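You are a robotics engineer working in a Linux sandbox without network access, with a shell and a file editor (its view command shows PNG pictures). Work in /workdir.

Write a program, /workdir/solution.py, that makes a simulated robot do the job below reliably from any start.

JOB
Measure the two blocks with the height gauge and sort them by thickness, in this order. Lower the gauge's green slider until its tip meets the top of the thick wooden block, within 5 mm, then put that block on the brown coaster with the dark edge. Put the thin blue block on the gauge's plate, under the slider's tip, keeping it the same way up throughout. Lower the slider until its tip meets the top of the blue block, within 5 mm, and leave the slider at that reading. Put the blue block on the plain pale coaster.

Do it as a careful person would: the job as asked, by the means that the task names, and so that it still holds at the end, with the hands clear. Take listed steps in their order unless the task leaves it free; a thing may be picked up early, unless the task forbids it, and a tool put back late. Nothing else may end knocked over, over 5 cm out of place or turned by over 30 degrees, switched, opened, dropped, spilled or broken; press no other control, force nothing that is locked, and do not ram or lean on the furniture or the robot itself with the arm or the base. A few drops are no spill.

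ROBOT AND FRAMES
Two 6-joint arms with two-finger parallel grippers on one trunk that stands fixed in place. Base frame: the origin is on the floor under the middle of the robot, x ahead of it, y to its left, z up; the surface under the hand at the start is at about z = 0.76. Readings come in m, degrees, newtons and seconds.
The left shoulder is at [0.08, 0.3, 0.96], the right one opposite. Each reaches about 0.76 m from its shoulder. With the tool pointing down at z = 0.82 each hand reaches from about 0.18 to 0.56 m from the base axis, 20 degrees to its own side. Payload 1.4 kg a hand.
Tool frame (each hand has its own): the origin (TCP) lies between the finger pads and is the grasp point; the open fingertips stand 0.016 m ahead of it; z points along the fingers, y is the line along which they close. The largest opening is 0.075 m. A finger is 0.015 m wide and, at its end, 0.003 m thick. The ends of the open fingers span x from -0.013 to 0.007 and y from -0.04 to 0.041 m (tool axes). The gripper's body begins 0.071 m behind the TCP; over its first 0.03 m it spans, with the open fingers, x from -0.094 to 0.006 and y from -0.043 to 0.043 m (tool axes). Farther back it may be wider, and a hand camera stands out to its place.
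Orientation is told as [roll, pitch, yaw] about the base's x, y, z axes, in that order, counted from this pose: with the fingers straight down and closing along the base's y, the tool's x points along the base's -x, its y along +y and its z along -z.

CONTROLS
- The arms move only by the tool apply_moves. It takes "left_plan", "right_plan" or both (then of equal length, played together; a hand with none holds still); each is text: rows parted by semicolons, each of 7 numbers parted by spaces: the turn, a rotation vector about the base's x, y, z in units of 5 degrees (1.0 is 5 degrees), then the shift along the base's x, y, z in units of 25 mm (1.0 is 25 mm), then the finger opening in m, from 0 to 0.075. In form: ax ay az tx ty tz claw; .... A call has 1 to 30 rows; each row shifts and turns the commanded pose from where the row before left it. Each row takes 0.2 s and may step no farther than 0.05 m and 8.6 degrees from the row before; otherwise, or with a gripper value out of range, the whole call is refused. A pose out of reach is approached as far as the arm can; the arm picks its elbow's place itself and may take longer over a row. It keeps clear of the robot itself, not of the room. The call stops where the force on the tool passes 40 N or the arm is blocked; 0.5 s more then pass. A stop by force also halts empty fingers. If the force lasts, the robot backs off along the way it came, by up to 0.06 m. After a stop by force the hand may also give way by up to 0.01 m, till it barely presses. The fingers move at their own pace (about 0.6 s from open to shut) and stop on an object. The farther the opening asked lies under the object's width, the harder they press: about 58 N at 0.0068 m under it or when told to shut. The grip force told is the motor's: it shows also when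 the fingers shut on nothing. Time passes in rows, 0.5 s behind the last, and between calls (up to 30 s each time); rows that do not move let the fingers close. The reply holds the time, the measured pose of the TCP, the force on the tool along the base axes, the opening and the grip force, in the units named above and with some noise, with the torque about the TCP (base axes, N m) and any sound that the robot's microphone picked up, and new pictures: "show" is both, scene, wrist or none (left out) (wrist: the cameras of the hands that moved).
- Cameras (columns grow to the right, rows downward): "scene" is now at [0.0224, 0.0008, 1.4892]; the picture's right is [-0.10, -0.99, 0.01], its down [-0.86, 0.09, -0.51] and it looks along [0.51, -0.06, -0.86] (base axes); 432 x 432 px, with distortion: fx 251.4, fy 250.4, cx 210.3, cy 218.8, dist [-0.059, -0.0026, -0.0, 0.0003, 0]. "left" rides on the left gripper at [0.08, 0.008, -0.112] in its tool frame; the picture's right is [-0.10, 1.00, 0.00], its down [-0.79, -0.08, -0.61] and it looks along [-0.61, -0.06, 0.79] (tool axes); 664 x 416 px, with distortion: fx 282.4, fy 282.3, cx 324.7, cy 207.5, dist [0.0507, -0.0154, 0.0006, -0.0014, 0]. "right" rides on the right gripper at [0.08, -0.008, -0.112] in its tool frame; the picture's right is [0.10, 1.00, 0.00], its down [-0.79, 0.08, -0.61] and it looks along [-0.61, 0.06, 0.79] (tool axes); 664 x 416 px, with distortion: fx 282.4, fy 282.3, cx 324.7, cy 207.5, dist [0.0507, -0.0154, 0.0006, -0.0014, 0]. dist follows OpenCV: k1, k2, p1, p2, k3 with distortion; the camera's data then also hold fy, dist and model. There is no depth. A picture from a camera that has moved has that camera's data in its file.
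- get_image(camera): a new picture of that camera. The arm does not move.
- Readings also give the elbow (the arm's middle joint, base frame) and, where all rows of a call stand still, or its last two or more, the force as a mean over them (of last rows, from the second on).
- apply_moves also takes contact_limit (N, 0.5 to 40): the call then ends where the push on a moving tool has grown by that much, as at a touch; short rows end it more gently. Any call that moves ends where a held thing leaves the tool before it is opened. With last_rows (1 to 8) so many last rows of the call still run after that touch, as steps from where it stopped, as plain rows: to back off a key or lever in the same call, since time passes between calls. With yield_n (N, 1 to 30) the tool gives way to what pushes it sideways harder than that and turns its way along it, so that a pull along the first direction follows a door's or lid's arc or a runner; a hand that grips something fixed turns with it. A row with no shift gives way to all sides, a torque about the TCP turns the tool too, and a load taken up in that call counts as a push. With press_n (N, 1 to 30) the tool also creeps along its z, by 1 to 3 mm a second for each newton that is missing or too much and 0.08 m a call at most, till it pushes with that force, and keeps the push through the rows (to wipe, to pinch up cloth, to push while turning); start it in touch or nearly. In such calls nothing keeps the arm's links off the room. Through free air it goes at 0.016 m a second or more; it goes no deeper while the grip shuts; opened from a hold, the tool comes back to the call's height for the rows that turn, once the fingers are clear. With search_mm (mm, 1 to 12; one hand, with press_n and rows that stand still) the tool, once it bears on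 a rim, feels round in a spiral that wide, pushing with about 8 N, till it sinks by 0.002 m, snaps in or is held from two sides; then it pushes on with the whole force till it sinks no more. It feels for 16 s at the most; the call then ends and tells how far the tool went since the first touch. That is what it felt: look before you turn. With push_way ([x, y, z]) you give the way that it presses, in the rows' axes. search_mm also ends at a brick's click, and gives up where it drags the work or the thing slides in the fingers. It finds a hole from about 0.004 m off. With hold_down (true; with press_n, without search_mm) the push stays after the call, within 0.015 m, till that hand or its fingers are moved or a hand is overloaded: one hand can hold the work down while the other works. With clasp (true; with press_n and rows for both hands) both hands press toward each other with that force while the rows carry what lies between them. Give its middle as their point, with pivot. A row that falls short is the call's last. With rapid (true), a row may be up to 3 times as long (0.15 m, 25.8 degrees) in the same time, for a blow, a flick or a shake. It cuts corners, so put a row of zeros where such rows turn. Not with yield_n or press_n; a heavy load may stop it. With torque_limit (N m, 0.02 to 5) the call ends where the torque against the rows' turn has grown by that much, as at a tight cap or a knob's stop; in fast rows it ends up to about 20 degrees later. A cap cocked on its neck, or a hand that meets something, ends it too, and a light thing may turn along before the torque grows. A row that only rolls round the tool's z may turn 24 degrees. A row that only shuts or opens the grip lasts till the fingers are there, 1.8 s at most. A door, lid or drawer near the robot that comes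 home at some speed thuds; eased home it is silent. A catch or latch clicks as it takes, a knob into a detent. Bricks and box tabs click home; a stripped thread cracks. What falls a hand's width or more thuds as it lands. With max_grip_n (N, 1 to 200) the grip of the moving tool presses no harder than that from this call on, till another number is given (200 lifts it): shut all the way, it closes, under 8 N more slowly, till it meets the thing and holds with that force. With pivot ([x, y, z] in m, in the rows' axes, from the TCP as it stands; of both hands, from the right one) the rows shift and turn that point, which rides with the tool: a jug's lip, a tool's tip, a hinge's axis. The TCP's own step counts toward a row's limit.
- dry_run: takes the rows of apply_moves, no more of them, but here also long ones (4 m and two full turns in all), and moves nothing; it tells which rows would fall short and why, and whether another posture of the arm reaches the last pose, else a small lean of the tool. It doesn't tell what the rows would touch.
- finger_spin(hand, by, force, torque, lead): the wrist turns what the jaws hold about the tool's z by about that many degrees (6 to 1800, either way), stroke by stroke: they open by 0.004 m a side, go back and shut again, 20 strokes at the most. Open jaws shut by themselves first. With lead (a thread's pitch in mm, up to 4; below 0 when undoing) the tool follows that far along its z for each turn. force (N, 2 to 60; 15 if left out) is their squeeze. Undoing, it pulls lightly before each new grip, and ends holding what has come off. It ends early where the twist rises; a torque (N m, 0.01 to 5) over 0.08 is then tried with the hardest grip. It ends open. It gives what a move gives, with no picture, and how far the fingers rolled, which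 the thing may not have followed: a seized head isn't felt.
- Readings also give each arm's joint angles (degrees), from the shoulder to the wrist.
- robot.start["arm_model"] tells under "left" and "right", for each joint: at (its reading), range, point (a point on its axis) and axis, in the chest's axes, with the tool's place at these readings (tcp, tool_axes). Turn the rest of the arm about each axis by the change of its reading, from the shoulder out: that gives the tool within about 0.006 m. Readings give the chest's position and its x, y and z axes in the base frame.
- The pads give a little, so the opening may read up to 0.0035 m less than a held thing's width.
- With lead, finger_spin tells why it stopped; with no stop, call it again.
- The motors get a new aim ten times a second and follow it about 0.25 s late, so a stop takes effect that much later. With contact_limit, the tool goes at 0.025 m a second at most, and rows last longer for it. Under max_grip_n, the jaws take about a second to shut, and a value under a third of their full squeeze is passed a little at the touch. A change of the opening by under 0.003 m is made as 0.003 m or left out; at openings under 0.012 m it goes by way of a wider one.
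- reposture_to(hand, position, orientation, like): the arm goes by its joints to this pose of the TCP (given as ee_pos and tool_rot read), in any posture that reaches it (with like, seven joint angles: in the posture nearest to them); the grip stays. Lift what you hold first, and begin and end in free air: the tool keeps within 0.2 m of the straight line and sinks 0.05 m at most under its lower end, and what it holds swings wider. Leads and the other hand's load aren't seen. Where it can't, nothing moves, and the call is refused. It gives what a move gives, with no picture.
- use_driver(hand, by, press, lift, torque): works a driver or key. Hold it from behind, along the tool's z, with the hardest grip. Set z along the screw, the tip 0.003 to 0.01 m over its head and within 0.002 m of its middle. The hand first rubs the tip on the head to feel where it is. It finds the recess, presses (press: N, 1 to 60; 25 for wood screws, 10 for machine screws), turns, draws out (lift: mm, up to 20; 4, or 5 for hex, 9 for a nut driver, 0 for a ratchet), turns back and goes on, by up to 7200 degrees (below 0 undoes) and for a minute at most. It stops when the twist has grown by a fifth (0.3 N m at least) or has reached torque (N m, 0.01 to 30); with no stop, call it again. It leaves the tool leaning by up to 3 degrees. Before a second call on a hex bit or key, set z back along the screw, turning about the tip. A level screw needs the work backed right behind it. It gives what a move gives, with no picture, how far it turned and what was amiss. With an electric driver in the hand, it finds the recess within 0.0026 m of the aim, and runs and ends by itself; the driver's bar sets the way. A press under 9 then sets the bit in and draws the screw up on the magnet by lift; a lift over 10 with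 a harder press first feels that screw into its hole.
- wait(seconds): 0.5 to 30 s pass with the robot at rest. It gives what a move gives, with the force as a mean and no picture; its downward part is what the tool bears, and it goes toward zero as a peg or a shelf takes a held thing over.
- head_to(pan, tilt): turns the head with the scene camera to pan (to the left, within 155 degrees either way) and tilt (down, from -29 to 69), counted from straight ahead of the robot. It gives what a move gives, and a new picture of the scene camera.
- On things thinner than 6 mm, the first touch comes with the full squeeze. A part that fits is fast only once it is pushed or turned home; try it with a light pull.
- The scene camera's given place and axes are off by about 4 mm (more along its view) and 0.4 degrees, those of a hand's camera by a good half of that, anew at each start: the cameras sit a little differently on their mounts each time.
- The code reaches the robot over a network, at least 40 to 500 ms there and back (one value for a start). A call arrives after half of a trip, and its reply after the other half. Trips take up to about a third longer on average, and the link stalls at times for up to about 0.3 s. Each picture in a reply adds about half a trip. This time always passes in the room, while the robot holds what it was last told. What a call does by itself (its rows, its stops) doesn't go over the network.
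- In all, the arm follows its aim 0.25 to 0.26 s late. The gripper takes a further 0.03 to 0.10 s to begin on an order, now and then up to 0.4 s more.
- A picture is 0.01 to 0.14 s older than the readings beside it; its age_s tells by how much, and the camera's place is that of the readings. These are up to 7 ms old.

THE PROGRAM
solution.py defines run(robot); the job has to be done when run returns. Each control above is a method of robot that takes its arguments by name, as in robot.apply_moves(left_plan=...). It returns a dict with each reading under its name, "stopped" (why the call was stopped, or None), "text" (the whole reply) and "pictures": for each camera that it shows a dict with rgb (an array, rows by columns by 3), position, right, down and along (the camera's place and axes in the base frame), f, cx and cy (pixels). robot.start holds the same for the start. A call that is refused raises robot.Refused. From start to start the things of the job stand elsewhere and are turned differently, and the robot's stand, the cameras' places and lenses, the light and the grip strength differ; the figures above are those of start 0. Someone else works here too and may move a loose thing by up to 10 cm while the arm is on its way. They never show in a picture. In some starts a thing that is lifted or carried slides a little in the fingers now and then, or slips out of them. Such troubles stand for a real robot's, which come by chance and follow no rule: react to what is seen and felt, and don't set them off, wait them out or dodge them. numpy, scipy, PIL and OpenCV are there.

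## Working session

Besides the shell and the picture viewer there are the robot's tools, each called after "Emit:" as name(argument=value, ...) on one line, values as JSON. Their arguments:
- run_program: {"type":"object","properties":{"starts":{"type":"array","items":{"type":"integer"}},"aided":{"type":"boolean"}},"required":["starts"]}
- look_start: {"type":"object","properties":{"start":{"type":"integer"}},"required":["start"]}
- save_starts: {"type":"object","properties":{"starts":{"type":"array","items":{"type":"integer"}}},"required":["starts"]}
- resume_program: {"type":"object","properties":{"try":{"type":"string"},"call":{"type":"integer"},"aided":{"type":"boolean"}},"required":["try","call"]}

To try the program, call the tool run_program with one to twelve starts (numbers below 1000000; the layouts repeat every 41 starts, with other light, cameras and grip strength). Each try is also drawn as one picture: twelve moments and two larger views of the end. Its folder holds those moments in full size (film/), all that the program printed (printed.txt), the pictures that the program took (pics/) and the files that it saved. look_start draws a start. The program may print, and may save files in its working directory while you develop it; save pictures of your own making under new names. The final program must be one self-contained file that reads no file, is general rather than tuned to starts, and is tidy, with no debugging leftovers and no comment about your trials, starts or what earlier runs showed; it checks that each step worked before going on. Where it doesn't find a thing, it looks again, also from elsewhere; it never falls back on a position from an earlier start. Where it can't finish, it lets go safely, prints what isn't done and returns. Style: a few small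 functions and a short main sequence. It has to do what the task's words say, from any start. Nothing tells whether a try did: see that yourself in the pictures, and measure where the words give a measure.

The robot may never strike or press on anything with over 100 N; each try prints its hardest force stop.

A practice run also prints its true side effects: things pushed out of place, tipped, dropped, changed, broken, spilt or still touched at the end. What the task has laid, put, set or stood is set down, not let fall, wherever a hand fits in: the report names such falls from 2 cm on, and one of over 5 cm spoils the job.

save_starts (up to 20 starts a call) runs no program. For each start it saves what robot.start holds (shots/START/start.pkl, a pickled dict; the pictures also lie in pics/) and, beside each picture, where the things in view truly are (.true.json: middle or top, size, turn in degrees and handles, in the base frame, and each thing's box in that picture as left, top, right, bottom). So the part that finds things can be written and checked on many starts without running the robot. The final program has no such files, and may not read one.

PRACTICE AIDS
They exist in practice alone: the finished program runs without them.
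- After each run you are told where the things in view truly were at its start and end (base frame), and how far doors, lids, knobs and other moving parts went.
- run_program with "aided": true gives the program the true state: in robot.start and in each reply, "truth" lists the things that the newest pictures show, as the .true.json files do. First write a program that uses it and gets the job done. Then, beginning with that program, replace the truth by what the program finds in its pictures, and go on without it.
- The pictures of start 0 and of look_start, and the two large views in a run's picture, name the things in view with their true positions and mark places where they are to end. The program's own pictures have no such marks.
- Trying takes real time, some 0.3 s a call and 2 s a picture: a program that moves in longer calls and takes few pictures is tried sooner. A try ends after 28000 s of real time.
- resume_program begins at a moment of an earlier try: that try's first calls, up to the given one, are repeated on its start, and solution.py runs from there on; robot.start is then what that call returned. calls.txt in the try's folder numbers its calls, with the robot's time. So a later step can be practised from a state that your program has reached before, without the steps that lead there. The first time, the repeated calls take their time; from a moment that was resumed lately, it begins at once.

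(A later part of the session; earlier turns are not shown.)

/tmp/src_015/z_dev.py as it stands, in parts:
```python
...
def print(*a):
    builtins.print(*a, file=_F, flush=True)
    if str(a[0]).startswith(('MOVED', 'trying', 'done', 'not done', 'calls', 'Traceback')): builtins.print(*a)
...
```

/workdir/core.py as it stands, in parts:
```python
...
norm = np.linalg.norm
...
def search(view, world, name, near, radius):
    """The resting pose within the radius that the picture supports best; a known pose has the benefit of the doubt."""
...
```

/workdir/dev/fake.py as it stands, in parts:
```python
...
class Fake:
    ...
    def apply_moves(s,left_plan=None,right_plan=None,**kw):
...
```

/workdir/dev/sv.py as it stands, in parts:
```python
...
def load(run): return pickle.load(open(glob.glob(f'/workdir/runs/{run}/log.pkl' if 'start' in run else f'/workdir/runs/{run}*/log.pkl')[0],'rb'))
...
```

Emit:
run_program(starts=[38,8,31,0,4,5], aided=true)

```text
start 38: the program ran to its end; ended at 431 s after 163 calls; force stops 0; side effects: none; picture: runs/017_start38/film.png
truly, at the start (base frame, m): gauge slider middle [0.544, -0.056, 0.926], slid to 0.0015 (shut 0.0, open 0.109); wood block middle [0.488, 0.007, 0.842], turned -135.0 degrees; coaster middle [0.419, -0.209, 0.765], turned 51.0 degrees; printed mounting block middle [0.379, -0.076, 0.768], turned 53.0 degrees; gauge plate top [0.491, 0.004, 0.795], turned -135.0 degrees; birch coaster blank middle [0.312, -0.271, 0.764], turned -140.0 degrees; whip finisher middle [0.403, -0.378, 0.764], turned -131.0 degrees; bead head hook middle [0.493, -0.259, 0.762], turned 135.0 degrees; ultraviolet torch switch middle [0.539, -0.372, 0.792], turned to -18.0 degrees (shut -18.0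, open 18.0); ultraviolet torch middle [0.541, -0.371, 0.773], turned -60.0 degrees; bead head hook middle [0.535, -0.217, 0.762], turned 135.0 degrees; resin head fly middle [0.419, -0.463, 0.775], turned -135.0 degrees; cork pad middle [0.431, -0.474, 0.766], turned -135.0 degrees; resin head fly middle [0.438, -0.483, 0.775], turned -135.0 degrees; dubbing pick middle [0.293, -0.477, 0.764], turned -140.0 degrees; blue block hole neck middle [0.379, -0.076, 0.771], slid to -0.0 (shut 0.0, open 0.005)
truly, at the end (base frame, m): gauge slider middle [0.544, -0.056, 0.834], slid to 0.0931 (shut 0.0, open 0.109); wood block middle [0.427, -0.206, 0.817], turned -134.0 degrees; coaster middle [0.42, -0.209, 0.765], turned 51.0 degrees; printed mounting block middle [0.311, -0.275, 0.776], turned 29.0 degrees; gauge plate top [0.492, 0.004, 0.795], turned -135.0 degrees; birch coaster blank middle [0.312, -0.271, 0.764], turned -139.0 degrees; fly reel middle [0.246, -0.571, 0.783], turned -135.0 degrees; dubbing pick middle [0.293, -0.477, 0.764], turned -140.0 degrees; line winder crank middle [0.282, -0.72, 0.854], turned to 0.0 degrees (shut 0.0, open 360.0); fly reel middle [0.154, -0.663, 0.783], turned -135.0 degrees; line winder zero button middle [0.237, -0.704, 0.792], slid to -0.0 (shut 0.0, open 0.003); line winder cradle middle [0.389, -0.629, 0.794], turned to 0.0 degrees (shut 0.0, open 360.0); resin head fly middle [0.419, -0.463, 0.775], turned -135.0 degrees; line winder supply spool middle [0.396, -0.707, 0.854], turned to 0.0 degrees (shut 0.0, open 360.0); resin head fly middle [0.438, -0.483, 0.775], turned -135.0 degrees; cork pad middle [0.431, -0.474, 0.766], turned -135.0 degrees
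truly, parts that move: gauge slider slides from 0 (shut) to 109 (open) mm: 1.5 at the start, 1.5 to 94.2 on the way, 93.1 at the end; ultraviolet torch switch turns from -18 (shut) to 18 (open) degrees: -18 at the start, -18 to -18 on the way, -18 at the end; blue block hole neck slides from 0 (shut) to 5 (open) mm: -0 at the start, -0 to -0 on the way, 0 at the end; line winder crank turns from 0 (shut) to 360 (open) degrees: 0 at the start, 0 to 0 on the way, 0 at the end; line winder cradle turns from 0 (shut) to 360 (open) degrees: 0 at the start, 0 to 0 on the way, 0 at the end; line winder supply spool turns from 0 (shut) to 360 (open) degrees: 0 at the start, 0 to 0 on the way, 0 at the end; gauge clear button slides from 0 (shut) to 3 (open) mm: -0 at the start, -0 to -0 on the way, -0 at the end; rotary vise crank turns from 0 (shut) to 360 (open) degrees: 0 at the start, 0 to 0 on the way, 0 at the end
done
calls 163 sim time 430.6 cpu 104

start 8: the program ran to its end; ended at 446 s after 190 calls; force stops 0; side effects: none; picture: runs/017_start8/film.png
truly, at the start (base frame, m): gauge slider middle [0.474, 0.395, 0.926], slid to 0.0015 (shut 0.0, open 0.109); wood block middle [0.39, 0.4, 0.842], turned -90.0 degrees; coaster middle [0.481, 0.244, 0.765], turned 104.0 degrees; printed mounting block middle [0.364, 0.273, 0.768], turned -1.0 degrees; birch coaster blank middle [0.493, 0.053, 0.764], turned 34.0 degrees; wax applicator middle [0.39, -0.34, 0.78], turned -90.0 degrees; line wax tin middle [0.5, -0.35, 0.77], turned -90.0 degrees; fly reel middle [0.628, -0.31, 0.783], turned -90.0 degrees; fly reel middle [0.628, -0.18, 0.783], turned -90.0 degrees; gauge clear button middle [0.318, 0.35, 0.778], slid to -0.0 (shut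 0.0, open 0.003); dubbing pick middle [0.594, -0.08, 0.764], turned -95.0 degrees; height gauge middle [0.43, 0.4, 0.89], turned -90.0 degrees; line winder crank middle [0.759, -0.26, 0.854], turned to 0.0 degrees (shut 0.0, open 360.0); line winder cradle middle [0.77, -0.12, 0.794], turned to 0.0 degrees (shut 0.0, open 360.0); resin head fly middle [0.673, 0.018, 0.775], turned -90.0 degrees; bobbin holder middle [0.606, 0.641, 0.767], turned -98.0 degrees
truly, at the end (base frame, m): gauge slider middle [0.475, 0.395, 0.835], slid to 0.0919 (shut 0.0, open 0.109); wood block middle [0.487, 0.242, 0.817], turned -152.0 degrees; coaster middle [0.482, 0.244, 0.765], turned 104.0 degrees; printed mounting block middle [0.496, 0.05, 0.776], turned -44.0 degrees; gauge plate top [0.395, 0.4, 0.795], turned -90.0 degrees; birch coaster blank middle [0.493, 0.053, 0.764], turned 34.0 degrees; gauge clear button middle [0.319, 0.35, 0.778], slid to -0.0 (shut 0.0, open 0.003); height gauge middle [0.43, 0.4, 0.89], turned -90.0 degrees; wax applicator middle [0.39, -0.34, 0.78], turned -90.0 degrees; line wax tin middle [0.5, -0.35, 0.77], turned -90.0 degrees
truly, parts that move: gauge slider slides from 0 (shut) to 109 (open) mm: 1.5 at the start, 1.5 to 94.3 on the way, 91.9 at the end; gauge clear button slides from 0 (shut) to 3 (open) mm: -0 at the start, -0 to -0 on the way, -0 at the end; line winder crank turns from 0 (shut) to 360 (open) degrees: 0 at the start, 0 to 0 on the way, 0 at the end; line winder cradle turns from 0 (shut) to 360 (open) degrees: 0 at the start, 0 to 0 on the way, 0 at the end; blue block hole neck slides from 0 (shut) to 5 (open) mm: -0 at the start, -0 to -0 on the way, 0 at the end; rotary vise cam lever turns from 0 (shut) to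 70 (open) degrees: 70 at the start, 70 to 70 on the way, 70 at the end; rotary vise crank turns from 0 (shut) to 360 (open) degrees: 0 at the start, 0 to 0 on the way, 0 at the end; ultraviolet torch switch turns from -18 (shut) to 18 (open) degrees: -18 at the start, -18 to -18 on the way, -18 at the end
done
calls 190 sim time 445.4 cpu 115

start 31: the program ran to its end; ended at 365 s after 169 calls; force stops 0; side effects: none; picture: runs/017_start31/film.png
truly, at the start (base frame, m): gauge slider middle [0.579, -0.021, 0.926], slid to 0.0015 (shut 0.0, open 0.109); wood block middle [0.523, 0.042, 0.842], turned -135.0 degrees; coaster middle [0.341, -0.158, 0.765], turned 26.0 degrees; printed mounting block middle [0.412, -0.052, 0.768], turned 71.0 degrees; gauge plate top [0.527, 0.039, 0.795], turned -135.0 degrees; birch coaster blank middle [0.228, -0.26, 0.764], turned -62.0 degrees; whip finisher middle [0.438, -0.343, 0.764], turned -131.0 degrees; resin head fly middle [0.454, -0.428, 0.775], turned -135.0 degrees; dubbing pick middle [0.328, -0.442, 0.764], turned -140.0 degrees; bead head hook middle [0.528, -0.224, 0.762], turned 135.0 degrees; cork pad middle [0.467, -0.438, 0.766], turned -135.0 degrees; resin head fly middle [0.474, -0.448, 0.775], turned -135.0 degrees; ultraviolet torch switch middle [0.575, -0.337, 0.792], turned to -18.0 degrees (shut -18.0, open 18.0); ultraviolet torch middle [0.576, -0.336, 0.773], turned -60.0 degrees; gauge clear button middle [0.437, 0.058, 0.778], slid to -0.0 (shut 0.0, open 0.003); blue block hole neck middle [0.412, -0.052, 0.771], slid to -0.0 (shut 0.0, open 0.005)
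truly, at the end (base frame, m): gauge slider middle [0.579, -0.021, 0.834], slid to 0.0934 (shut 0.0, open 0.109); wood block middle [0.352, -0.153, 0.817], turned -121.0 degrees; coaster middle [0.342, -0.158, 0.765], turned 26.0 degrees; printed mounting block middle [0.226, -0.265, 0.776], turned 3.0 degrees; gauge plate top [0.527, 0.039, 0.795], turned -135.0 degrees; birch coaster blank middle [0.228, -0.26, 0.764], turned -62.0 degrees; fly reel middle [0.281, -0.536, 0.783], turned -135.0 degrees; line winder crank middle [0.317, -0.685, 0.854], turned to 0.0 degrees (shut 0.0, open 360.0); fly reel middle [0.19, -0.628, 0.783], turned -135.0 degrees; line winder zero button middle [0.272, -0.668, 0.792], slid to -0.0 (shut 0.0, open 0.003); dubbing pick middle [0.328, -0.442, 0.764], turned -140.0 degrees; line winder cradle middle [0.424, -0.594, 0.794], turned to 0.0 degrees (shut 0.0, open 360.0); line winder supply spool middle [0.431, -0.672, 0.854], turned to 0.0 degrees (shut 0.0, open 360.0); blue block hole neck middle [0.226, -0.265, 0.779], slid to 0.0 (shut 0.0, open 0.005); resin head fly middle [0.454, -0.428, 0.775], turned -135.0 degrees; resin head fly middle [0.474, -0.448, 0.775], turned -135.0 degrees
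truly, parts that move: gauge slider slides from 0 (shut) to 109 (open) mm: 1.5 at the start, 1.5 to 94.2 on the way, 93.4 at the end; ultraviolet torch switch turns from -18 (shut) to 18 (open) degrees: -18 at the start, -18 to -18 on the way, -18 at the end; gauge clear button slides from 0 (shut) to 3 (open) mm: -0 at the start, -0 to -0 on the way, -0 at the end; blue block hole neck slides from 0 (shut) to 5 (open) mm: -0 at the start, -0 to -0 on the way, 0 at the end; line winder cradle turns from 0 (shut) to 360 (open) degrees: 0 at the start, 0 to 0 on the way, 0 at the end; line winder crank turns from 0 (shut) to 360 (open) degrees: 0 at the start, 0 to 0 on the way, 0 at the end; line winder supply spool turns from 0 (shut) to 360 (open) degrees: 0 at the start, 0 to 0 on the way, 0 at the end; rotary vise crank turns from 0 (shut) to 360 (open) degrees: 0 at the start, 0 to 0 on the way, 0 at the end
done
calls 169 sim time 365.2 cpu 102

start 0: the program ran to its end; ended at 487 s after 196 calls; force stops 0; side effects: none; picture: runs/017_start0/film.png
truly, at the start (base frame, m): gauge slider middle [0.544, 0.014, 0.926], slid to 0.0015 (shut 0.0, open 0.109); wood block middle [0.488, 0.078, 0.842], turned -135.0 degrees; coaster middle [0.436, -0.112, 0.765], turned 8.0 degrees; printed mounting block middle [0.349, 0.001, 0.768], turned 127.0 degrees; gauge plate top [0.491, 0.074, 0.795], turned -135.0 degrees; birch coaster blank middle [0.199, -0.168, 0.764], turned 124.0 degrees; dubbing pick middle [0.293, -0.406, 0.764], turned -140.0 degrees; whip finisher middle [0.403, -0.308, 0.764], turned -131.0 degrees; fly reel middle [0.246, -0.501, 0.783], turned -135.0 degrees; resin head fly middle [0.419, -0.392, 0.775], turned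 -135.0 degrees; cork pad middle [0.431, -0.403, 0.766], turned -135.0 degrees; resin head fly middle [0.438, -0.412, 0.775], turned -135.0 degrees; gauge clear button middle [0.402, 0.093, 0.778], slid to -0.0 (shut 0.0, open 0.003); bead head hook middle [0.493, -0.189, 0.762], turned 135.0 degrees; line winder cradle middle [0.389, -0.559, 0.794], turned to 0.0 degrees (shut 0.0, open 360.0); ultraviolet torch switch middle [0.539, -0.302, 0.792], turned to -18.0 degrees (shut -18.0, open 18.0)
truly, at the end (base frame, m): gauge slider middle [0.544, 0.014, 0.834], slid to 0.0933 (shut 0.0, open 0.109); wood block middle [0.443, -0.103, 0.817], turned -135.0 degrees; coaster middle [0.437, -0.111, 0.765], turned 8.0 degrees; printed mounting block middle [0.2, -0.17, 0.776], turned 30.0 degrees; gauge plate top [0.492, 0.074, 0.795], turned -135.0 degrees; birch coaster blank middle [0.199, -0.168, 0.764], turned 124.0 degrees; line winder crank middle [0.282, -0.65, 0.854], turned to 0.0 degrees (shut 0.0, open 360.0); fly reel middle [0.246, -0.501, 0.783], turned -135.0 degrees; fly reel middle [0.154, -0.593, 0.783], turned -135.0 degrees; line winder zero button middle [0.237, -0.633, 0.792], slid to -0.0 (shut 0.0, open 0.003); line winder supply spool middle [0.396, -0.636, 0.854], turned to 0.0 degrees (shut 0.0, open 360.0); dubbing pick middle [0.293, -0.406, 0.764], turned -140.0 degrees; line winder cradle middle [0.389, -0.559, 0.794], turned to 0.0 degrees (shut 0.0, open 360.0); resin head fly middle [0.419, -0.392, 0.775], turned -135.0 degrees; resin head fly middle [0.438, -0.412, 0.775], turned -135.0 degrees; cork pad middle [0.431, -0.403, 0.766], turned -135.0 degrees
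truly, parts that move: gauge slider slides from 0 (shut) to 109 (open) mm: 1.5 at the start, 1.5 to 94.2 on the way, 93.3 at the end; gauge clear button slides from 0 (shut) to 3 (open) mm: -0 at the start, -0 to -0 on the way, -0 at the end; line winder cradle turns from 0 (shut) to 360 (open) degrees: 0 at the start, 0 to 0 on the way, 0 at the end; ultraviolet torch switch turns from -18 (shut) to 18 (open) degrees: -18 at the start, -18 to -18 on the way, -18 at the end; line winder crank turns from 0 (shut) to 360 (open) degrees: 0 at the start, 0 to 0 on the way, 0 at the end; line winder supply spool turns from 0 (shut) to 360 (open) degrees: 0 at the start, 0 to 0 on the way, 0 at the end; rotary vise crank turns from 0 (shut) to 360 (open) degrees: 0 at the start, 0 to 0 on the way, 0 at the end; rotary vise cam lever turns from 0 (shut) to 70 (open) degrees: 70 at the start, 70 to 70 on the way, 70 at the end
trying again: the right hand is held up
done
calls 196 sim time 486.5 cpu 120

start 4: the program ran to its end; ended at 419 s after 171 calls; force stops 0; side effects: none; picture: runs/017_start4/film.png
truly, at the start (base frame, m): gauge slider middle [0.544, -0.056, 0.926], slid to 0.0015 (shut 0.0, open 0.109); wood block middle [0.488, 0.007, 0.842], turned -135.0 degrees; coaster middle [0.438, -0.17, 0.765], turned 114.0 degrees; printed mounting block middle [0.332, -0.096, 0.768], turned 179.0 degrees; gauge plate top [0.491, 0.004, 0.795], turned -135.0 degrees; birch coaster blank middle [0.25, -0.296, 0.764], turned -143.0 degrees; whip finisher middle [0.403, -0.378, 0.764], turned -131.0 degrees; bead head hook middle [0.493, -0.259, 0.762], turned 135.0 degrees; ultraviolet torch switch middle [0.539, -0.372, 0.792], turned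 to -18.0 degrees (shut -18.0, open 18.0); ultraviolet torch middle [0.541, -0.371, 0.773], turned -60.0 degrees; resin head fly middle [0.419, -0.463, 0.775], turned -135.0 degrees; bead head hook middle [0.535, -0.217, 0.762], turned 135.0 degrees; cork pad middle [0.431, -0.474, 0.766], turned -135.0 degrees; resin head fly middle [0.438, -0.483, 0.775], turned -135.0 degrees; dubbing pick middle [0.293, -0.477, 0.764], turned -140.0 degrees; blue block hole neck middle [0.332, -0.096, 0.771], slid to -0.0 (shut 0.0, open 0.005)
truly, at the end (base frame, m): gauge slider middle [0.544, -0.056, 0.834], slid to 0.093 (shut 0.0, open 0.109); wood block middle [0.447, -0.163, 0.817], turned -135.0 degrees; coaster middle [0.438, -0.17, 0.765], turned 113.0 degrees; printed mounting block middle [0.254, -0.298, 0.776], turned -179.0 degrees; gauge plate top [0.492, 0.004, 0.795], turned -135.0 degrees; birch coaster blank middle [0.25, -0.296, 0.764], turned -143.0 degrees; fly reel middle [0.246, -0.571, 0.783], turned -135.0 degrees; dubbing pick middle [0.293, -0.477, 0.764], turned -140.0 degrees; line winder crank middle [0.282, -0.72, 0.854], turned to 0.0 degrees (shut 0.0, open 360.0); fly reel middle [0.154, -0.663, 0.783], turned -135.0 degrees; line winder zero button middle [0.237, -0.704, 0.792], slid to -0.0 (shut 0.0, open 0.003); line winder cradle middle [0.389, -0.629, 0.794], turned to 0.0 degrees (shut 0.0, open 360.0); resin head fly middle [0.419, -0.463, 0.775], turned -135.0 degrees; line winder supply spool middle [0.396, -0.707, 0.854], turned to 0.0 degrees (shut 0.0, open 360.0); resin head fly middle [0.438, -0.483, 0.775], turned -135.0 degrees; cork pad middle [0.431, -0.474, 0.766], turned -135.0 degrees
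truly, parts that move: gauge slider slides from 0 (shut) to 109 (open) mm: 1.5 at the start, 1.5 to 94.1 on the way, 93 at the end; ultraviolet torch switch turns from -18 (shut) to 18 (open) degrees: -18 at the start, -18 to -18 on the way, -18 at the end; blue block hole neck slides from 0 (shut) to 5 (open) mm: -0 at the start, -0 to -0 on the way, 0 at the end; line winder crank turns from 0 (shut) to 360 (open) degrees: 0 at the start, 0 to 0 on the way, 0 at the end; line winder supply spool turns from 0 (shut) to 360 (open) degrees: 0 at the start, 0 to 0 on the way, 0 at the end; line winder cradle turns from 0 (shut) to 360 (open) degrees: 0 at the start, 0 to 0 on the way, 0 at the end; gauge clear button slides from 0 (shut) to 3 (open) mm: -0 at the start, -0 to -0 on the way, -0 at the end; rotary vise crank turns from 0 (shut) to 360 (open) degrees: 0 at the start, 0 to 0 on the way, 0 at the end
done
calls 171 sim time 419.0 cpu 100

start 5: the program ran to its end; ended at 552 s after 197 calls; force stops 0; side effects: none; picture: runs/017_start5/film.png
truly, at the start (base frame, m): gauge slider middle [0.579, -0.092, 0.926], slid to 0.0015 (shut 0.0, open 0.109); wood block middle [0.523, -0.028, 0.842], turned -135.0 degrees; coaster middle [0.478, -0.221, 0.765], turned 37.0 degrees; printed mounting block middle [0.402, -0.083, 0.768], turned 75.0 degrees; gauge plate top [0.527, -0.032, 0.795], turned -135.0 degrees; birch coaster blank middle [0.342, -0.363, 0.764], turned 132.0 degrees; whip finisher middle [0.438, -0.414, 0.764], turned -131.0 degrees; bead head hook middle [0.528, -0.295, 0.762], turned 135.0 degrees; bead head hook middle [0.571, -0.252, 0.762], turned 135.0 degrees; resin head fly middle [0.454, -0.499, 0.775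], turned -135.0 degrees; ultraviolet torch middle [0.576, -0.407, 0.773], turned -60.0 degrees; dubbing pick middle [0.328, -0.512, 0.764], turned -140.0 degrees; blue block hole neck middle [0.402, -0.083, 0.771], slid to -0.0 (shut 0.0, open 0.005); cork pad middle [0.467, -0.509, 0.766], turned -135.0 degrees; resin head fly middle [0.474, -0.518, 0.775], turned -135.0 degrees; bead head hook middle [0.613, -0.21, 0.762], turned 135.0 degrees
truly, at the end (base frame, m): gauge slider middle [0.579, -0.092, 0.834], slid to 0.0932 (shut 0.0, open 0.109); wood block middle [0.483, -0.217, 0.817], turned -149.0 degrees; coaster middle [0.478, -0.221, 0.765], turned 37.0 degrees; printed mounting block middle [0.342, -0.363, 0.776], turned 15.0 degrees; gauge plate top [0.527, -0.032, 0.795], turned -135.0 degrees; birch coaster blank middle [0.342, -0.364, 0.764], turned 132.0 degrees; fly reel middle [0.281, -0.607, 0.783], turned -135.0 degrees; dubbing pick middle [0.328, -0.512, 0.764], turned -140.0 degrees; fly reel middle [0.19, -0.699, 0.783], turned -135.0 degrees; line winder crank middle [0.317, -0.756, 0.854], turned to 0.0 degrees (shut 0.0, open 360.0); line winder zero button middle [0.272, -0.739, 0.792], slid to -0.0 (shut 0.0, open 0.003); resin head fly middle [0.454, -0.499, 0.775], turned -135.0 degrees; line winder cradle middle [0.424, -0.665, 0.794], turned to 0.0 degrees (shut 0.0, open 360.0); resin head fly middle [0.474, -0.518, 0.775], turned -135.0 degrees; cork pad middle [0.467, -0.509, 0.766], turned -135.0 degrees; whip finisher middle [0.438, -0.414, 0.764], turned -131.0 degrees
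truly, parts that move: gauge slider slides from 0 (shut) to 109 (open) mm: 1.5 at the start, 1.5 to 94.2 on the way, 93.2 at the end; blue block hole neck slides from 0 (shut) to 5 (open) mm: -0 at the start, -0 to -0 on the way, 0 at the end; line winder crank turns from 0 (shut) to 360 (open) degrees: 0 at the start, 0 to 0 on the way, 0 at the end; line winder cradle turns from 0 (shut) to 360 (open) degrees: 0 at the start, 0 to 0 on the way, 0 at the end; line winder supply spool turns from 0 (shut) to 360 (open) degrees: 0 at the start, 0 to 0 on the way, 0 at the end; rotary vise crank turns from 0 (shut) to 360 (open) degrees: 0 at the start, 0 to 0 on the way, 0 at the end; rotary vise cam lever turns from 0 (shut) to 70 (open) degrees: 70 at the start, 70 to 70 on the way, 70 at the end; magnifier lamp head turns from 0 (shut) to 50 (open) degrees: -0 at the start, -0 to -0 on the way, -0 at the end
trying again: no room to grip blue
trying again: no room to grip blue
trying again: no room to grip blue
trying again: no room to grip blue
trying again: no room to grip blue
trying again: no room to grip blue
done
calls 197 sim time 552.1 cpu 168
```

```bash
cd /workdir; grep -v "go off" runs/017_start5/detail.txt | cut -c1-230 | grep -B9 -A1 -m2 "^trying"; grep "plan carry" runs/017_start5/detail.txt; echo; cut -c1-230 runs/017_start0/detail.txt | grep -B14 -A12 -m1 "^trying"; cat /tmp/f1.txt | grep -v "was; done" | cut -c1-250
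```

```text
[72] t=160 survey ga(510 -33 760 -45) wo(463 -216 770 -149) bl(388 -85 760 -15) br(462 -221 760 -44) pa(326 -363 760 -46) rd 97.0 | ga 0.69/0.84 sl 0.73/0.92 bl 0.79/1.00 br 0.71/0.47 pa 0.83/1.00 wo 0.64/1.00
  plan carry blue left tilt 52 [-11.1   0.   20.2] None
    [73] travel left to [411.8  65.6 967.2] off [-5.8  0.9 -5.4] [0.6 1.2 0.8]
  [74] look left ('gauge', 'slider') -> True corr [-15.4   5.   -6.9] [1.4 1.3 1.7] | ga 0.72/0.82 sl 0.75/0.93 bl 0.78/1.00 br 0.72/0.43 pa 0.97/1.00 wo 0.57/0.73
        ga(510 -33 760 -45) wo(465 -216 770 -149) bl(385 -84 760 -15) br(462 -222 760 -44) pa(324 -363 760 -46) rd 98.5 
    [76] travel left to [325.4 -67.9 820.2] off [ 0.5 -1.1  3.9] [ 0.2 -0.5 -0.4]
  [77] look left ('blue',) -> True corr [-0.6  0.8 -3. ] [ 0.1 -0.4 -0.1] | ga 0.54/0.75 sl 0.61/0.56 bl 0.78/1.00 br 0.68/0.55 pa 0.59/0.35 wo 0.79/0.69
        ga(510 -33 760 -45) wo(464 -218 770 -150) bl(383 -84 760 -13) br(461 -222 760 -44) pa(323 -363 760 -46) rd 98.1 
   [77] take TROUBLE no room to grip blue
trying again: no room to grip blue
    [78] travel left to [ 200.  500. 1020.] off [ 1.3 -1.9 -6.8] [-0.   0.3  0.2]
[79] t=190 survey ga(510 -33 760 -45) wo(463 -216 770 -149) bl(388 -85 760 -15) br(462 -221 760 -44) pa(326 -363 760 -46) rd 98.1 | ga 0.70/0.84 sl 0.71/0.92 bl 0.79/1.00 br 0.71/0.47 pa 0.83/1.00 wo 0.64/1.00
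  plan carry blue left tilt 52 [-11.1  -0.   20.2] None
    [81] travel left to [327.5 -68.9 820.2] off [-1.3  3.7  6.3] [-0.   0.4 -0.3]
  [82] look left ('blue',) -> True corr [-0.1 -0.2  0.4] [0.1 0.1 0. ] | ga 0.58/0.73 sl 0.62/0.58 bl 0.78/1.00 br 0.68/0.53 pa 0.48/0.33 wo 0.76/0.69
        ga(510 -33 760 -45) wo(463 -218 770 -150) bl(384 -84 760 -14) br(462 -222 760 -43) pa(325 -364 760 -46) rd 98.0 
   [82] take TROUBLE no room to grip blue
trying again: no room to grip blue
    [83] travel left to [ 200.  500. 1020.] off [ 0.1 -5.8 -4.1] [ 0.3 -0.   0.5]
  plan carry wood right tilt 45 [30.  0. 59.] None
  plan carry blue left tilt 52 [-11.1   0.   20.2] None
  plan carry blue left tilt 52 [-11.1  -0.   20.2] None
  plan carry blue left tilt 47 [-17.   -0.   20.8] None
  plan carry blue left tilt 52 [-11.1  -0.   20.2] None
  plan carry blue left tilt 52 [-11.1   0.   20.2] None
  plan carry blue left tilt 47 [-17.    0.   20.8] None
  plan carry blue left tilt 52 [-11.1  -0.   20.2] None
  plan carry blue right tilt 40 [-8.4 -0.  21.4] None

    [36] go off [ 0.3 -1.3 -0.8] [-0.2 -0.1  0.4]
  [37] look right ('wood',) -> True corr [ 1.6 -0.4  0.5] [0.  0.2 0.3] | ga 0.56/0.45 sl 0.61/0.55 wo 0.74/1.00 bl 0.00/0.00 br 0.00/0.00 pa 0.00/0.00
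        ga(493 76 760 -45) wo(489 80 795 -135) bl(352 2 760 -53) br(435 -111 760 -46) pa(199 -167 760 -46) rd 95.0 
    [38] go off [-1.1  0.3  0.7] [-0.  -0.1  0.4]
    [39] go off [0.1 0.9 0.2] [0.2 0.  0.1]
    [40] go off [-0.7  0.1 -0.6] [-0.  -0.2 -0.1]
  [41] took wood right width 44.6 off [1.  1.1 1.7] [ 0.1 -0.3 -0.3]
      TRUTH reading 98.1
      TRUTH wood (0.488, 0.078, 0.795, -135.0, 0) -> (0.481, 0.086, 0.795, -139.0, 4)
      TRUTH reading 97.4
      TRUTH wood (0.481, 0.086, 0.795, -139.0, 4) -> (0.477, 0.09, 0.795, -140.0, 3)
      TRUTH wood (0.477, 0.09, 0.795, -140.0, 3) -> (0.449, 0.119, 0.795, -134.0, 1)
   [44] go TROUBLE the right hand is held up
   [44] lift TROUBLE the right hand is held up
trying again: the right hand is held up
      TRUTH reading 96.9
      TRUTH wood (0.449, 0.119, 0.795, -134.0, 1) -> (0.422, 0.053, 0.799, -121.0, 3)
    [45] travel right to [413.4  43.7 880.7] off [ -5.3 -12.1 -17.2] [-2.5  0.9 -1.3]
  [46] look right () -> True corr [-1.   2.4 -2. ] [-0.3 -0.  -0.4] | ga 0.51/0.45 sl 0.47/0.46 bl 0.00/0.00 br 0.00/0.00 pa 0.00/0.00 wo 0.00/0.00
        ga(493 76 760 -45) wo(421 55 799 -122) bl(352 2 760 -53) br(435 -111 760 -46) pa(199 -167 760 -46) rd 97.4 grip change [0. 0. 0.] [0. 0. 0.]
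      TRUTH wood (0.422, 0.053, 0.799, -121.0, 3) -> (0.429, 0.064, 0.818, -119.0, 1)
    [47] go off [ 1.2  0.5 -2.7] [-0.1  0.7 -0.2]
      TRUTH wood (0.429, 0.064, 0.818, -119.0, 1) -> (0.431, 0.066, 0.809, -119.0, 1)
      TRUTH wood (0.431, 0.066, 0.809, -119.0, 1) -> (0.427, 0.063, 0.802, -119.0, 1)
      TRUTH wood (0.427, 0.063, 0.802, -119.0, 1) -> (0.429, 0.064, 0.795, -119.0, 0)
      TRUTH wood (0.429, 0.064, 0.795, -119.0, 0) -> (0.433, 0.067, 0.795, -119.0, 1)
    [57] pressed True at [418.6  48.2 853.6]
FAIL 6:61306 picks 2 gap 7 slider3@32 46s | moved blue to 44 -112; ! blue is no longer where it was; ! no way found to move the blue block; ! no way found to move the blue block; ! no way found to move the blue block; ! no way found to move the blue 
```

```bash
cd /workdir; cat > dev/rows.py <<'EOF'
import sys,pickle,numpy as np; np.set_printoptions(precision=1,suppress=True,linewidth=220)
L=pickle.load(open(f'/workdir/runs/{sys.argv[1]}/log.pkl','rb'))['log']
for i in range(int(sys.argv[2])-1,int(sys.argv[3])):
    k,kw,r=L[i]
    if k!='apply_moves': print(i+1,k); continue
    s='left' if 'left_plan' in kw else 'right'; rows=np.array([x.split() for x in kw[s+'_plan'].split(';')],float)
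    tr={x['name'][:5]:(np.round(np.array(x['centre'])*1000).astype(int).tolist(),x.get('yaw'),x.get('tilt')) if 'now' not in x else round(110-x['now']*1000,1) for x in r.get('truth') or [] if x['name'] in('wood block','gauge slider','printed mounting block')}
    print(i+1,s[0],len(rows),rows[:,3:6].sum(0)*25,rows[:,:3].sum(0)*5,'pos',np.array(r[s+'_ee_pos'])*1000,'rot',r[s+'_tool_rot'],'F',r[s+'_contact_force'],'w %.1f'%(r[s+'_gripper_width']*1000),tr)
EOF
python dev/rows.py 017_start0 40 46; python dev/rows.py 017_start4 40 46 | cut -c1-250
```

```text
40 r 2 [ 5.4  4.6 -8. ] [-0.2 -0.  -0.1] pos [466.1  67.5 867. ] rot [-0.1, -48.6, 45.6] F [-5.6, -4.9, 0.8] w 75.0 {'gauge': 95.0, 'wood ': ([488, 78, 842], -135.0, 0), 'print': ([349, 1, 768], 127.0, 0)}
41 r 1 [0. 0. 0.] [0. 0. 0.] pos [467.7  68.5 869.4] rot [-0.1, -48.8, 45.4] F [-1.7, -2.6, -0.7] w 44.6 {'gauge': 95.1, 'wood ': ([488, 78, 842], -135.0, 0), 'print': ([349, 1, 768], 127.0, 0)}
42 r 8 [-35.1  35.6   0. ] [0. 0. 0.] pos [456.1  82.4 871.7] rot [-5.3, -48.9, 45.4] F [0.5, -8.2, 2.0] w 44.6 {'gauge': 98.1, 'wood ': ([481, 86, 844], -139.0, 4), 'print': ([349, 1, 768], 127.0, 0)}
43 r 5 [-24.5  22.2  -2.3] [2.7 2.8 3.7] pos [450.2  88.8 871.6] rot [-2.5, -49.1, 42.2] F [4.3, -7.5, 3.3] w 44.6 {'gauge': 97.4, 'wood ': ([477, 90, 844], -140.0, 3), 'print': ([349, 1, 768], 127.0, 0)}
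44 r 5 [ 24.5 -22.2   2.3] [-2.7 -2.8 -3.7] pos [429.1 108.6 870.6] rot [1.2, -48.8, 45.3] F [-4.6, -4.3, 1.3] w 44.6 {'gauge': 97.0, 'wood ': ([449, 119, 843], -134.0, 1), 'print': ([349, 1, 768], 127.0, 0)}
45 r 9 [-15.8 -56.7  23.4] [-1.1 -1.4 14.2] pos [408.5  40.2 876.4] rot [-2.0, -46.1, 60.5] F [-5.9, -3.6, -2.8] w 44.6 {'gauge': 96.9, 'wood ': ([422, 53, 850], -121.0, 3), 'print': ([349, 1, 768], 127.0, 0)}
46 r 1 [0. 0. 0.] [0. 0. 0.] pos [408.5  40.1 876.3] rot [-1.9, -46.0, 60.5] F [-4.6, -2.7, -2.2] w 44.6 {'gauge': 96.9, 'wood ': ([422, 53, 849], -121.0, 3), 'print': ([349, 1, 768], 127.0, 0)}
40 r 8 [-34.9  35.8   0. ] [0. 0. 0.] pos [453.9  24.1 879.3] rot [-7.0, -51.1, 46.0] F [9.0, 0.8, 0.7] w 44.7 {'gauge': 98.0, 'wood ': ([482, 17, 844], -139.0, 4), 'print': ([332, -96, 768], 179.0, 0)}
41 r 5 [-25.2  19.7  -2.4] [2.1 2.8 4.3] pos [416.   62.7 877.7] rot [-0.7, -51.3, 48.9] F [0.8, -0.6, 2.4] w 44.7 {'gauge': 97.9, 'wood ': ([442, 60, 843], -132.0, 0), 'print': ([332, -96, 768], 179.0, 0)}
42 r 4 [ 11.7 -18.4  -0.9] [-1.1 -0.2 -3.1] pos [420.   56.6 878.5] rot [1.4, -51.7, 46.7] F [3.2, 5.4, 1.0] w 44.7 {'gauge': 97.9, 'wood ': ([443, 58, 844], -132.0, 2), 'print': ([332, -96, 768], 179.0, 0)}
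43 r 3 [  8.  -12.7  -1.7] [-2.3 -0.9 -2.4] pos [424.8  48.3 877.5] rot [0.2, -51.2, 45.8] F [-1.9, 1.6, 0.7] w 44.7 {'gauge': 97.9, 'wood ': ([448, 50, 843], -134.0, 1), 'print': ([332, -96, 768], 179.0, 0)}
44 r 4 [ 3.5 -4.4 24.2] [-1.4 -0.6 -0.6] pos [423.   29.8 882. ] rot [-2.6, -47.0, 46.2] F [-0.2, -0.4, -4.3] w 44.7 {'gauge': 97.8, 'wood ': ([445, 29, 846], -135.0, 4), 'print': ([332, -96, 768], 179.0, 0)}
45 r 4 [ 6.2 14.6 18.7] [ 3.  -2.2  0.9] pos [425.1  31.9 887.9] rot [-3.1, -46.9, 46.7] F [0.2, 1.2, -2.3] w 44.7 {'gauge': 97.8, 'wood ': ([448, 30, 851], -136.0, 4), 'print': ([332, -96, 768], 179.0, 0)}
46 r 3 [ 3.9 12.5 12.9] [ 3.3 -2.   0.8] pos [431.6  41.7 897.7] rot [-2.8, -50.2, 46.8] F [-0.4, -0.2, -5.8] w 44.7 {'gauge': 97.8, 'wood ': ([456, 40, 861], -135.0, 1), 'print': ([332, -96, 768], 179.0, 0)}
```

```bash
cd /workdir; cat > /tmp/t.py <<'EOF'
import sys,pickle,glob,re,numpy as np
for f in sorted(glob.glob('/workdir/runs/01[4567]_*/detail.txt')):
    t=open(f).read(); m=re.search(r'\[(\d+)\] took wood (\w+)',t); tl=re.search(r'plan carry wood \w+ tilt (\d+)',t)
    if not m: continue
    n=int(m.group(1)); s=m.group(2); L=pickle.load(open(f.replace('detail.txt','log.pkl'),'rb'))['log']; o=''; cmd=np.zeros(3)
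    tr=lambda r,k:[x for x in r['truth'] if x['name']==k][0]
    p0=np.array(tr(L[n-1][2],'wood block')['centre'])
    for k,kw,r in L[n:n+4]:
        rows=np.array([x.split() for x in kw[s+'_plan'].split(';')],float); cmd+=rows[:,3:6].sum(0)*25
        if rows[:,5].sum()*25>12: break
        w=tr(r,'wood block'); o+=' | c%3.0f m%3.0f t%d rd%.0f'%(np.linalg.norm(cmd[:2]),np.linalg.norm((w['centre']-p0)[:2])*1000,w['tilt'],110-tr(r,'gauge slider')['now']*1000)
    print(f.split('/')[3].ljust(12),tl.group(1),o)
EOF
python /tmp/t.py
```

```text
014_start10  45  | c 50 m 20 t3 rd98 | c 75 m 58 t0 rd98 | c 67 m 59 t1 rd98 | c 59 m 58 t1 rd97
014_start22  45  | c 50 m 19 t3 rd98 | c 76 m 66 t0 rd98 | c 61 m 65 t1 rd98 | c 49 m 63 t1 rd98
014_start24  45  | c 50 m 18 t3 rd97 | c 77 m 59 t1 rd97 | c 66 m 59 t1 rd97 | c 59 m 59 t1 rd97
014_start25  45  | c 50 m 35 t3 rd98 | c 63 m 49 t1 rd98
014_start26  45  | c 50 m 37 t2 rd98 | c 62 m 51 t0 rd98
014_start3   45  | c 50 m 38 t2 rd97 | c 60 m 47 t0 rd97
014_start33  45  | c 45 m 30 t2 rd97 | c 59 m 44 t1 rd97
014_start9   70  | c 55 m 38 t1 rd96 | c 68 m 50 t0 rd96
015_start27  45  | c 50 m 19 t2 rd97 | c 76 m 72 t1 rd97 | c 56 m 72 t2 rd97 | c 41 m 64 t2 rd97
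015_start28  45  | c 50 m 37 t3 rd98 | c 60 m 46 t1 rd98
015_start29  45  | c 50 m 36 t3 rd98 | c 63 m 48 t1 rd98
015_start30  45  | c 50 m 11 t4 rd98 | c 83 m 72 t0 rd98 | c 60 m 71 t2 rd98 | c 44 m 62 t1 rd98
015_start31  45  | c 50 m 39 t2 rd97 | c 60 m 47 t0 rd97
015_start32  45  | c 45 m 32 t3 rd98 | c 57 m 40 t1 rd98
015_start34  70  | c 50 m 35 t2 rd97 | c 63 m 45 t0 rd97
016_start35  70  | c 55 m 38 t2 rd96 | c 69 m 49 t1 rd96
016_start36  45  | c 50 m 37 t2 rd98 | c 63 m 50 t1 rd98
016_start37  45  | c 45 m 23 t2 rd96 | c 63 m 49 t1 rd97 | c 58 m 50 t1 rd97 | c 54 m 50 t1 rd97
016_start38  45  | c 45 m 32 t2 rd98 | c 57 m 41 t1 rd98
016_start39  45  | c 50 m 18 t3 rd98 | c 77 m 66 t0 rd98 | c 60 m 65 t1 rd98 | c 48 m 64 t2 rd98
016_start55  70  | c 55 m 40 t2 rd97 | c 68 m 50 t0 rd97
016_start61  70  | c 50 m 33 t2 rd98 | c 65 m 48 t1 rd98
016_start8   45  | c 55 m 40 t3 rd98 | c 69 m 49 t2 rd98
017_start0   45  | c 50 m 11 t4 rd98 | c 83 m 16 t3 rd97 | c 50 m 57 t1 rd97
017_start31  45  | c 45 m 19 t3 rd97 | c 68 m 52 t0 rd97 | c 60 m 52 t1 rd97 | c 53 m 52 t0 rd97
017_start38  45  | c 50 m 39 t3 rd98 | c 60 m 48 t0 rd98
017_start4   45  | c 50 m 12 t4 rd98 | c 82 m 70 t0 rd98 | c 61 m 68 t2 rd98 | c 47 m 59 t1 rd98
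017_start5   45  | c 45 m 19 t3 rd98 | c 67 m 52 t0 rd98 | c 59 m 52 t0 rd97 | c 53 m 52 t0 rd97
017_start8   45  | c 55 m 46 t2 rd98 | c 64 m 49 t1 rd98
```

```bash
cd /workdir; cat > dev/slide_test.py <<'EOF'
import numpy as np
def run(robot):
    d=np.array([-.707,.707,0]); up=np.array([0,0,1.]); p0=None
    def mv(v):
        nonlocal p0
        n=int(np.linalg.norm(v)/7)+1; r=robot.apply_moves(right_plan=';'.join('0 0 0 %.4f %.4f %.4f 0'%tuple(v/n/25) for _ in range(n)))
        tr={x['name']:x for x in r['truth']}; w=tr['wood block']; p0=np.array(w['centre']) if p0 is None else p0
        print(v.round(),'->',((w['centre']-p0)*1000).round(),'tilt',w['tilt'],'yaw',w['yaw'],'rd %.1f'%(110-tr['gauge slider']['now']*1000),r['right_contact_force'])
    mv(0*d)
    for v in SEQ(d,up): mv(v)
EOF
(cat dev/slide_test.py; echo 'SEQ=lambda d,u:[20*d,-20*d,50*d,10*d]') > solution.py
```

```text
(no output)
```

Emit:
resume_program(try="017_start0", call=41, aided=true)

```text
start 0: the program ran to its end; ended at 116 s after 5 calls; force stops 0; side effects: wood block is still touched; picture: runs/018_start0/film.png
truly, at the start (base frame, m): gauge slider middle [0.544, 0.014, 0.926], slid to 0.0015 (shut 0.0, open 0.109); wood block middle [0.488, 0.078, 0.842], turned -135.0 degrees; coaster middle [0.436, -0.112, 0.765], turned 8.0 degrees; printed mounting block middle [0.349, 0.001, 0.768], turned 127.0 degrees; gauge plate top [0.491, 0.074, 0.795], turned -135.0 degrees; birch coaster blank middle [0.199, -0.168, 0.764], turned 124.0 degrees; dubbing pick middle [0.293, -0.406, 0.764], turned -140.0 degrees; whip finisher middle [0.403, -0.308, 0.764], turned -131.0 degrees; fly reel middle [0.246, -0.501, 0.783], turned -135.0 degrees; resin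 head fly middle [0.419, -0.392, 0.775], turned -135.0 degrees; cork pad middle [0.431, -0.403, 0.766], turned -135.0 degrees; resin head fly middle [0.438, -0.412, 0.775], turned -135.0 degrees; gauge clear button middle [0.402, 0.093, 0.778], slid to -0.0 (shut 0.0, open 0.003); bead head hook middle [0.493, -0.189, 0.762], turned 135.0 degrees; line winder cradle middle [0.389, -0.559, 0.794], turned to 0.0 degrees (shut 0.0, open 360.0); ultraviolet torch switch middle [0.539, -0.302, 0.792], turned to -18.0 degrees (shut -18.0, open 18.0)
truly, at the end (base frame, m): gauge slider middle [0.544, 0.014, 0.916], slid to 0.0112 (shut 0.0, open 0.109); wood block middle [0.479, 0.087, 0.844], turned -140.0 degrees; coaster middle [0.436, -0.112, 0.765], turned 8.0 degrees; printed mounting block middle [0.349, 0.001, 0.768], turned 127.0 degrees; birch coaster blank middle [0.199, -0.168, 0.764], turned 124.0 degrees; height gauge middle [0.516, 0.05, 0.89], turned -135.0 degrees; gauge clear button middle [0.402, 0.093, 0.778], slid to -0.0 (shut 0.0, open 0.003); bobbin holder middle [0.725, -0.003, 0.767], turned -125.0 degrees; rotary vise middle [0.735, -0.156, 0.858], turned -45.0 degrees; whip finisher middle [0.403, -0.308, 0.764], turned -131.0 degrees; rotary vise crank middle [0.765, -0.126, 0.947], turned to 0.0 degrees (shut 0.0, open 360.0); ultraviolet torch switch middle [0.539, -0.302, 0.792], turned to -18.0 degrees (shut -18.0, open 18.0); hair stacker middle [0.834, -0.014, 0.788], turned -135.0 degrees; ultraviolet torch middle [0.541, -0.301, 0.773], turned -60.0 degrees; bobbin holder middle [0.811, 0.095, 0.767], turned -143.0 degrees; deer hair bunch middle [0.884, 0.071, 0.764], turned -45.0 degrees
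truly, parts that move: gauge slider slides from 0 (shut) to 109 (open) mm: 1.5 at the start, 1.5 to 15 on the way, 11.2 at the end; gauge clear button slides from 0 (shut) to 3 (open) mm: -0 at the start, -0 to -0 on the way, -0 at the end; line winder cradle turns from 0 (shut) to 360 (open) degrees: 0 at the start, 0 to 0 on the way, 0 at the end; ultraviolet torch switch turns from -18 (shut) to 18 (open) degrees: -18 at the start, -18 to -18 on the way, -18 at the end; line winder crank turns from 0 (shut) to 360 (open) degrees: 0 at the start, 0 to 0 on the way, 0 at the end; line winder supply spool turns from 0 (shut) to 360 (open) degrees: 0 at the start, 0 to 0 on the way, 0 at the end; rotary vise crank turns from 0 (shut) to 360 (open) degrees: 0 at the start, 0 to 0 on the way, 0 at the end
[-0.  0.  0.] -> [0. 0. 0.] tilt 0 yaw -135.0 rd 95.1 [-2.8, -1.9, 1.4]
[-14.  14.   0.] -> [-1.  2.  0.] tilt 1 yaw -136.0 rd 96.0 [1.5, -4.1, 0.1]
[ 14. -14.  -0.] -> [-2.  2.  0.] tilt 0 yaw -135.0 rd 96.1 [0.5, 1.2, -1.3]
[-35.  35.   0.] -> [-6.  8.  1.] tilt 5 yaw -139.0 rd 98.2 [6.3, 0.6, -0.2]
[-7.  7.  0.] -> [-8.  9.  1.] tilt 5 yaw -140.0 rd 98.8 [2.6, -4.9, 0.9]
```

```bash
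cd /workdir; wc -l src/*.py; cat build.sh; grep -v "was; done" /tmp/f1.txt | head -50; wc -l /tmp/f1.txt; ps aux | grep fake | head
```

```text
  155 src/a_geometry.py
  190 src/b_vision.py
  263 src/c_plan.py
  111 src/d_arm.py
  312 src/e_job.py
   74 src/z_dev.py
 1105 total
#!/bin/bash
cd /workdir; cat src/[a-e]_*.py > core.py
if [ "$1" = final ]; then cp core.py solution.py; else cat core.py src/z_dev.py > solution.py; fi
python -c "import ast;ast.parse(open('/workdir/solution.py').read())"; wc -l core.py
FAIL 6:61306 picks 2 gap 7 slider3@32 46s | moved blue to 44 -112; ! blue is no longer where it was; ! no way found to move the blue block; ! no way found to move the blue block; ! no way found to move the blue block; ! no way found to move the blue block; ! no way found to move the blue block; ! no way found to move the blue block; ! no way found to move the blue block; not done: measure the blue block; put the blue block on the pale coaster; see that the blocks and the slider have stayed in place
51 /tmp/f1.txt
agent     6073  0.0  0.1   5260  4232 ?        S    11:52   0:00 sh -c python dev/fake.py blue $(seq 0 40) $(seq 0 40) > /tmp/f1.txt 2>&1
agent     6426  0.0  0.0   4320  2676 ?        S    12:17   0:00 grep fake
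```

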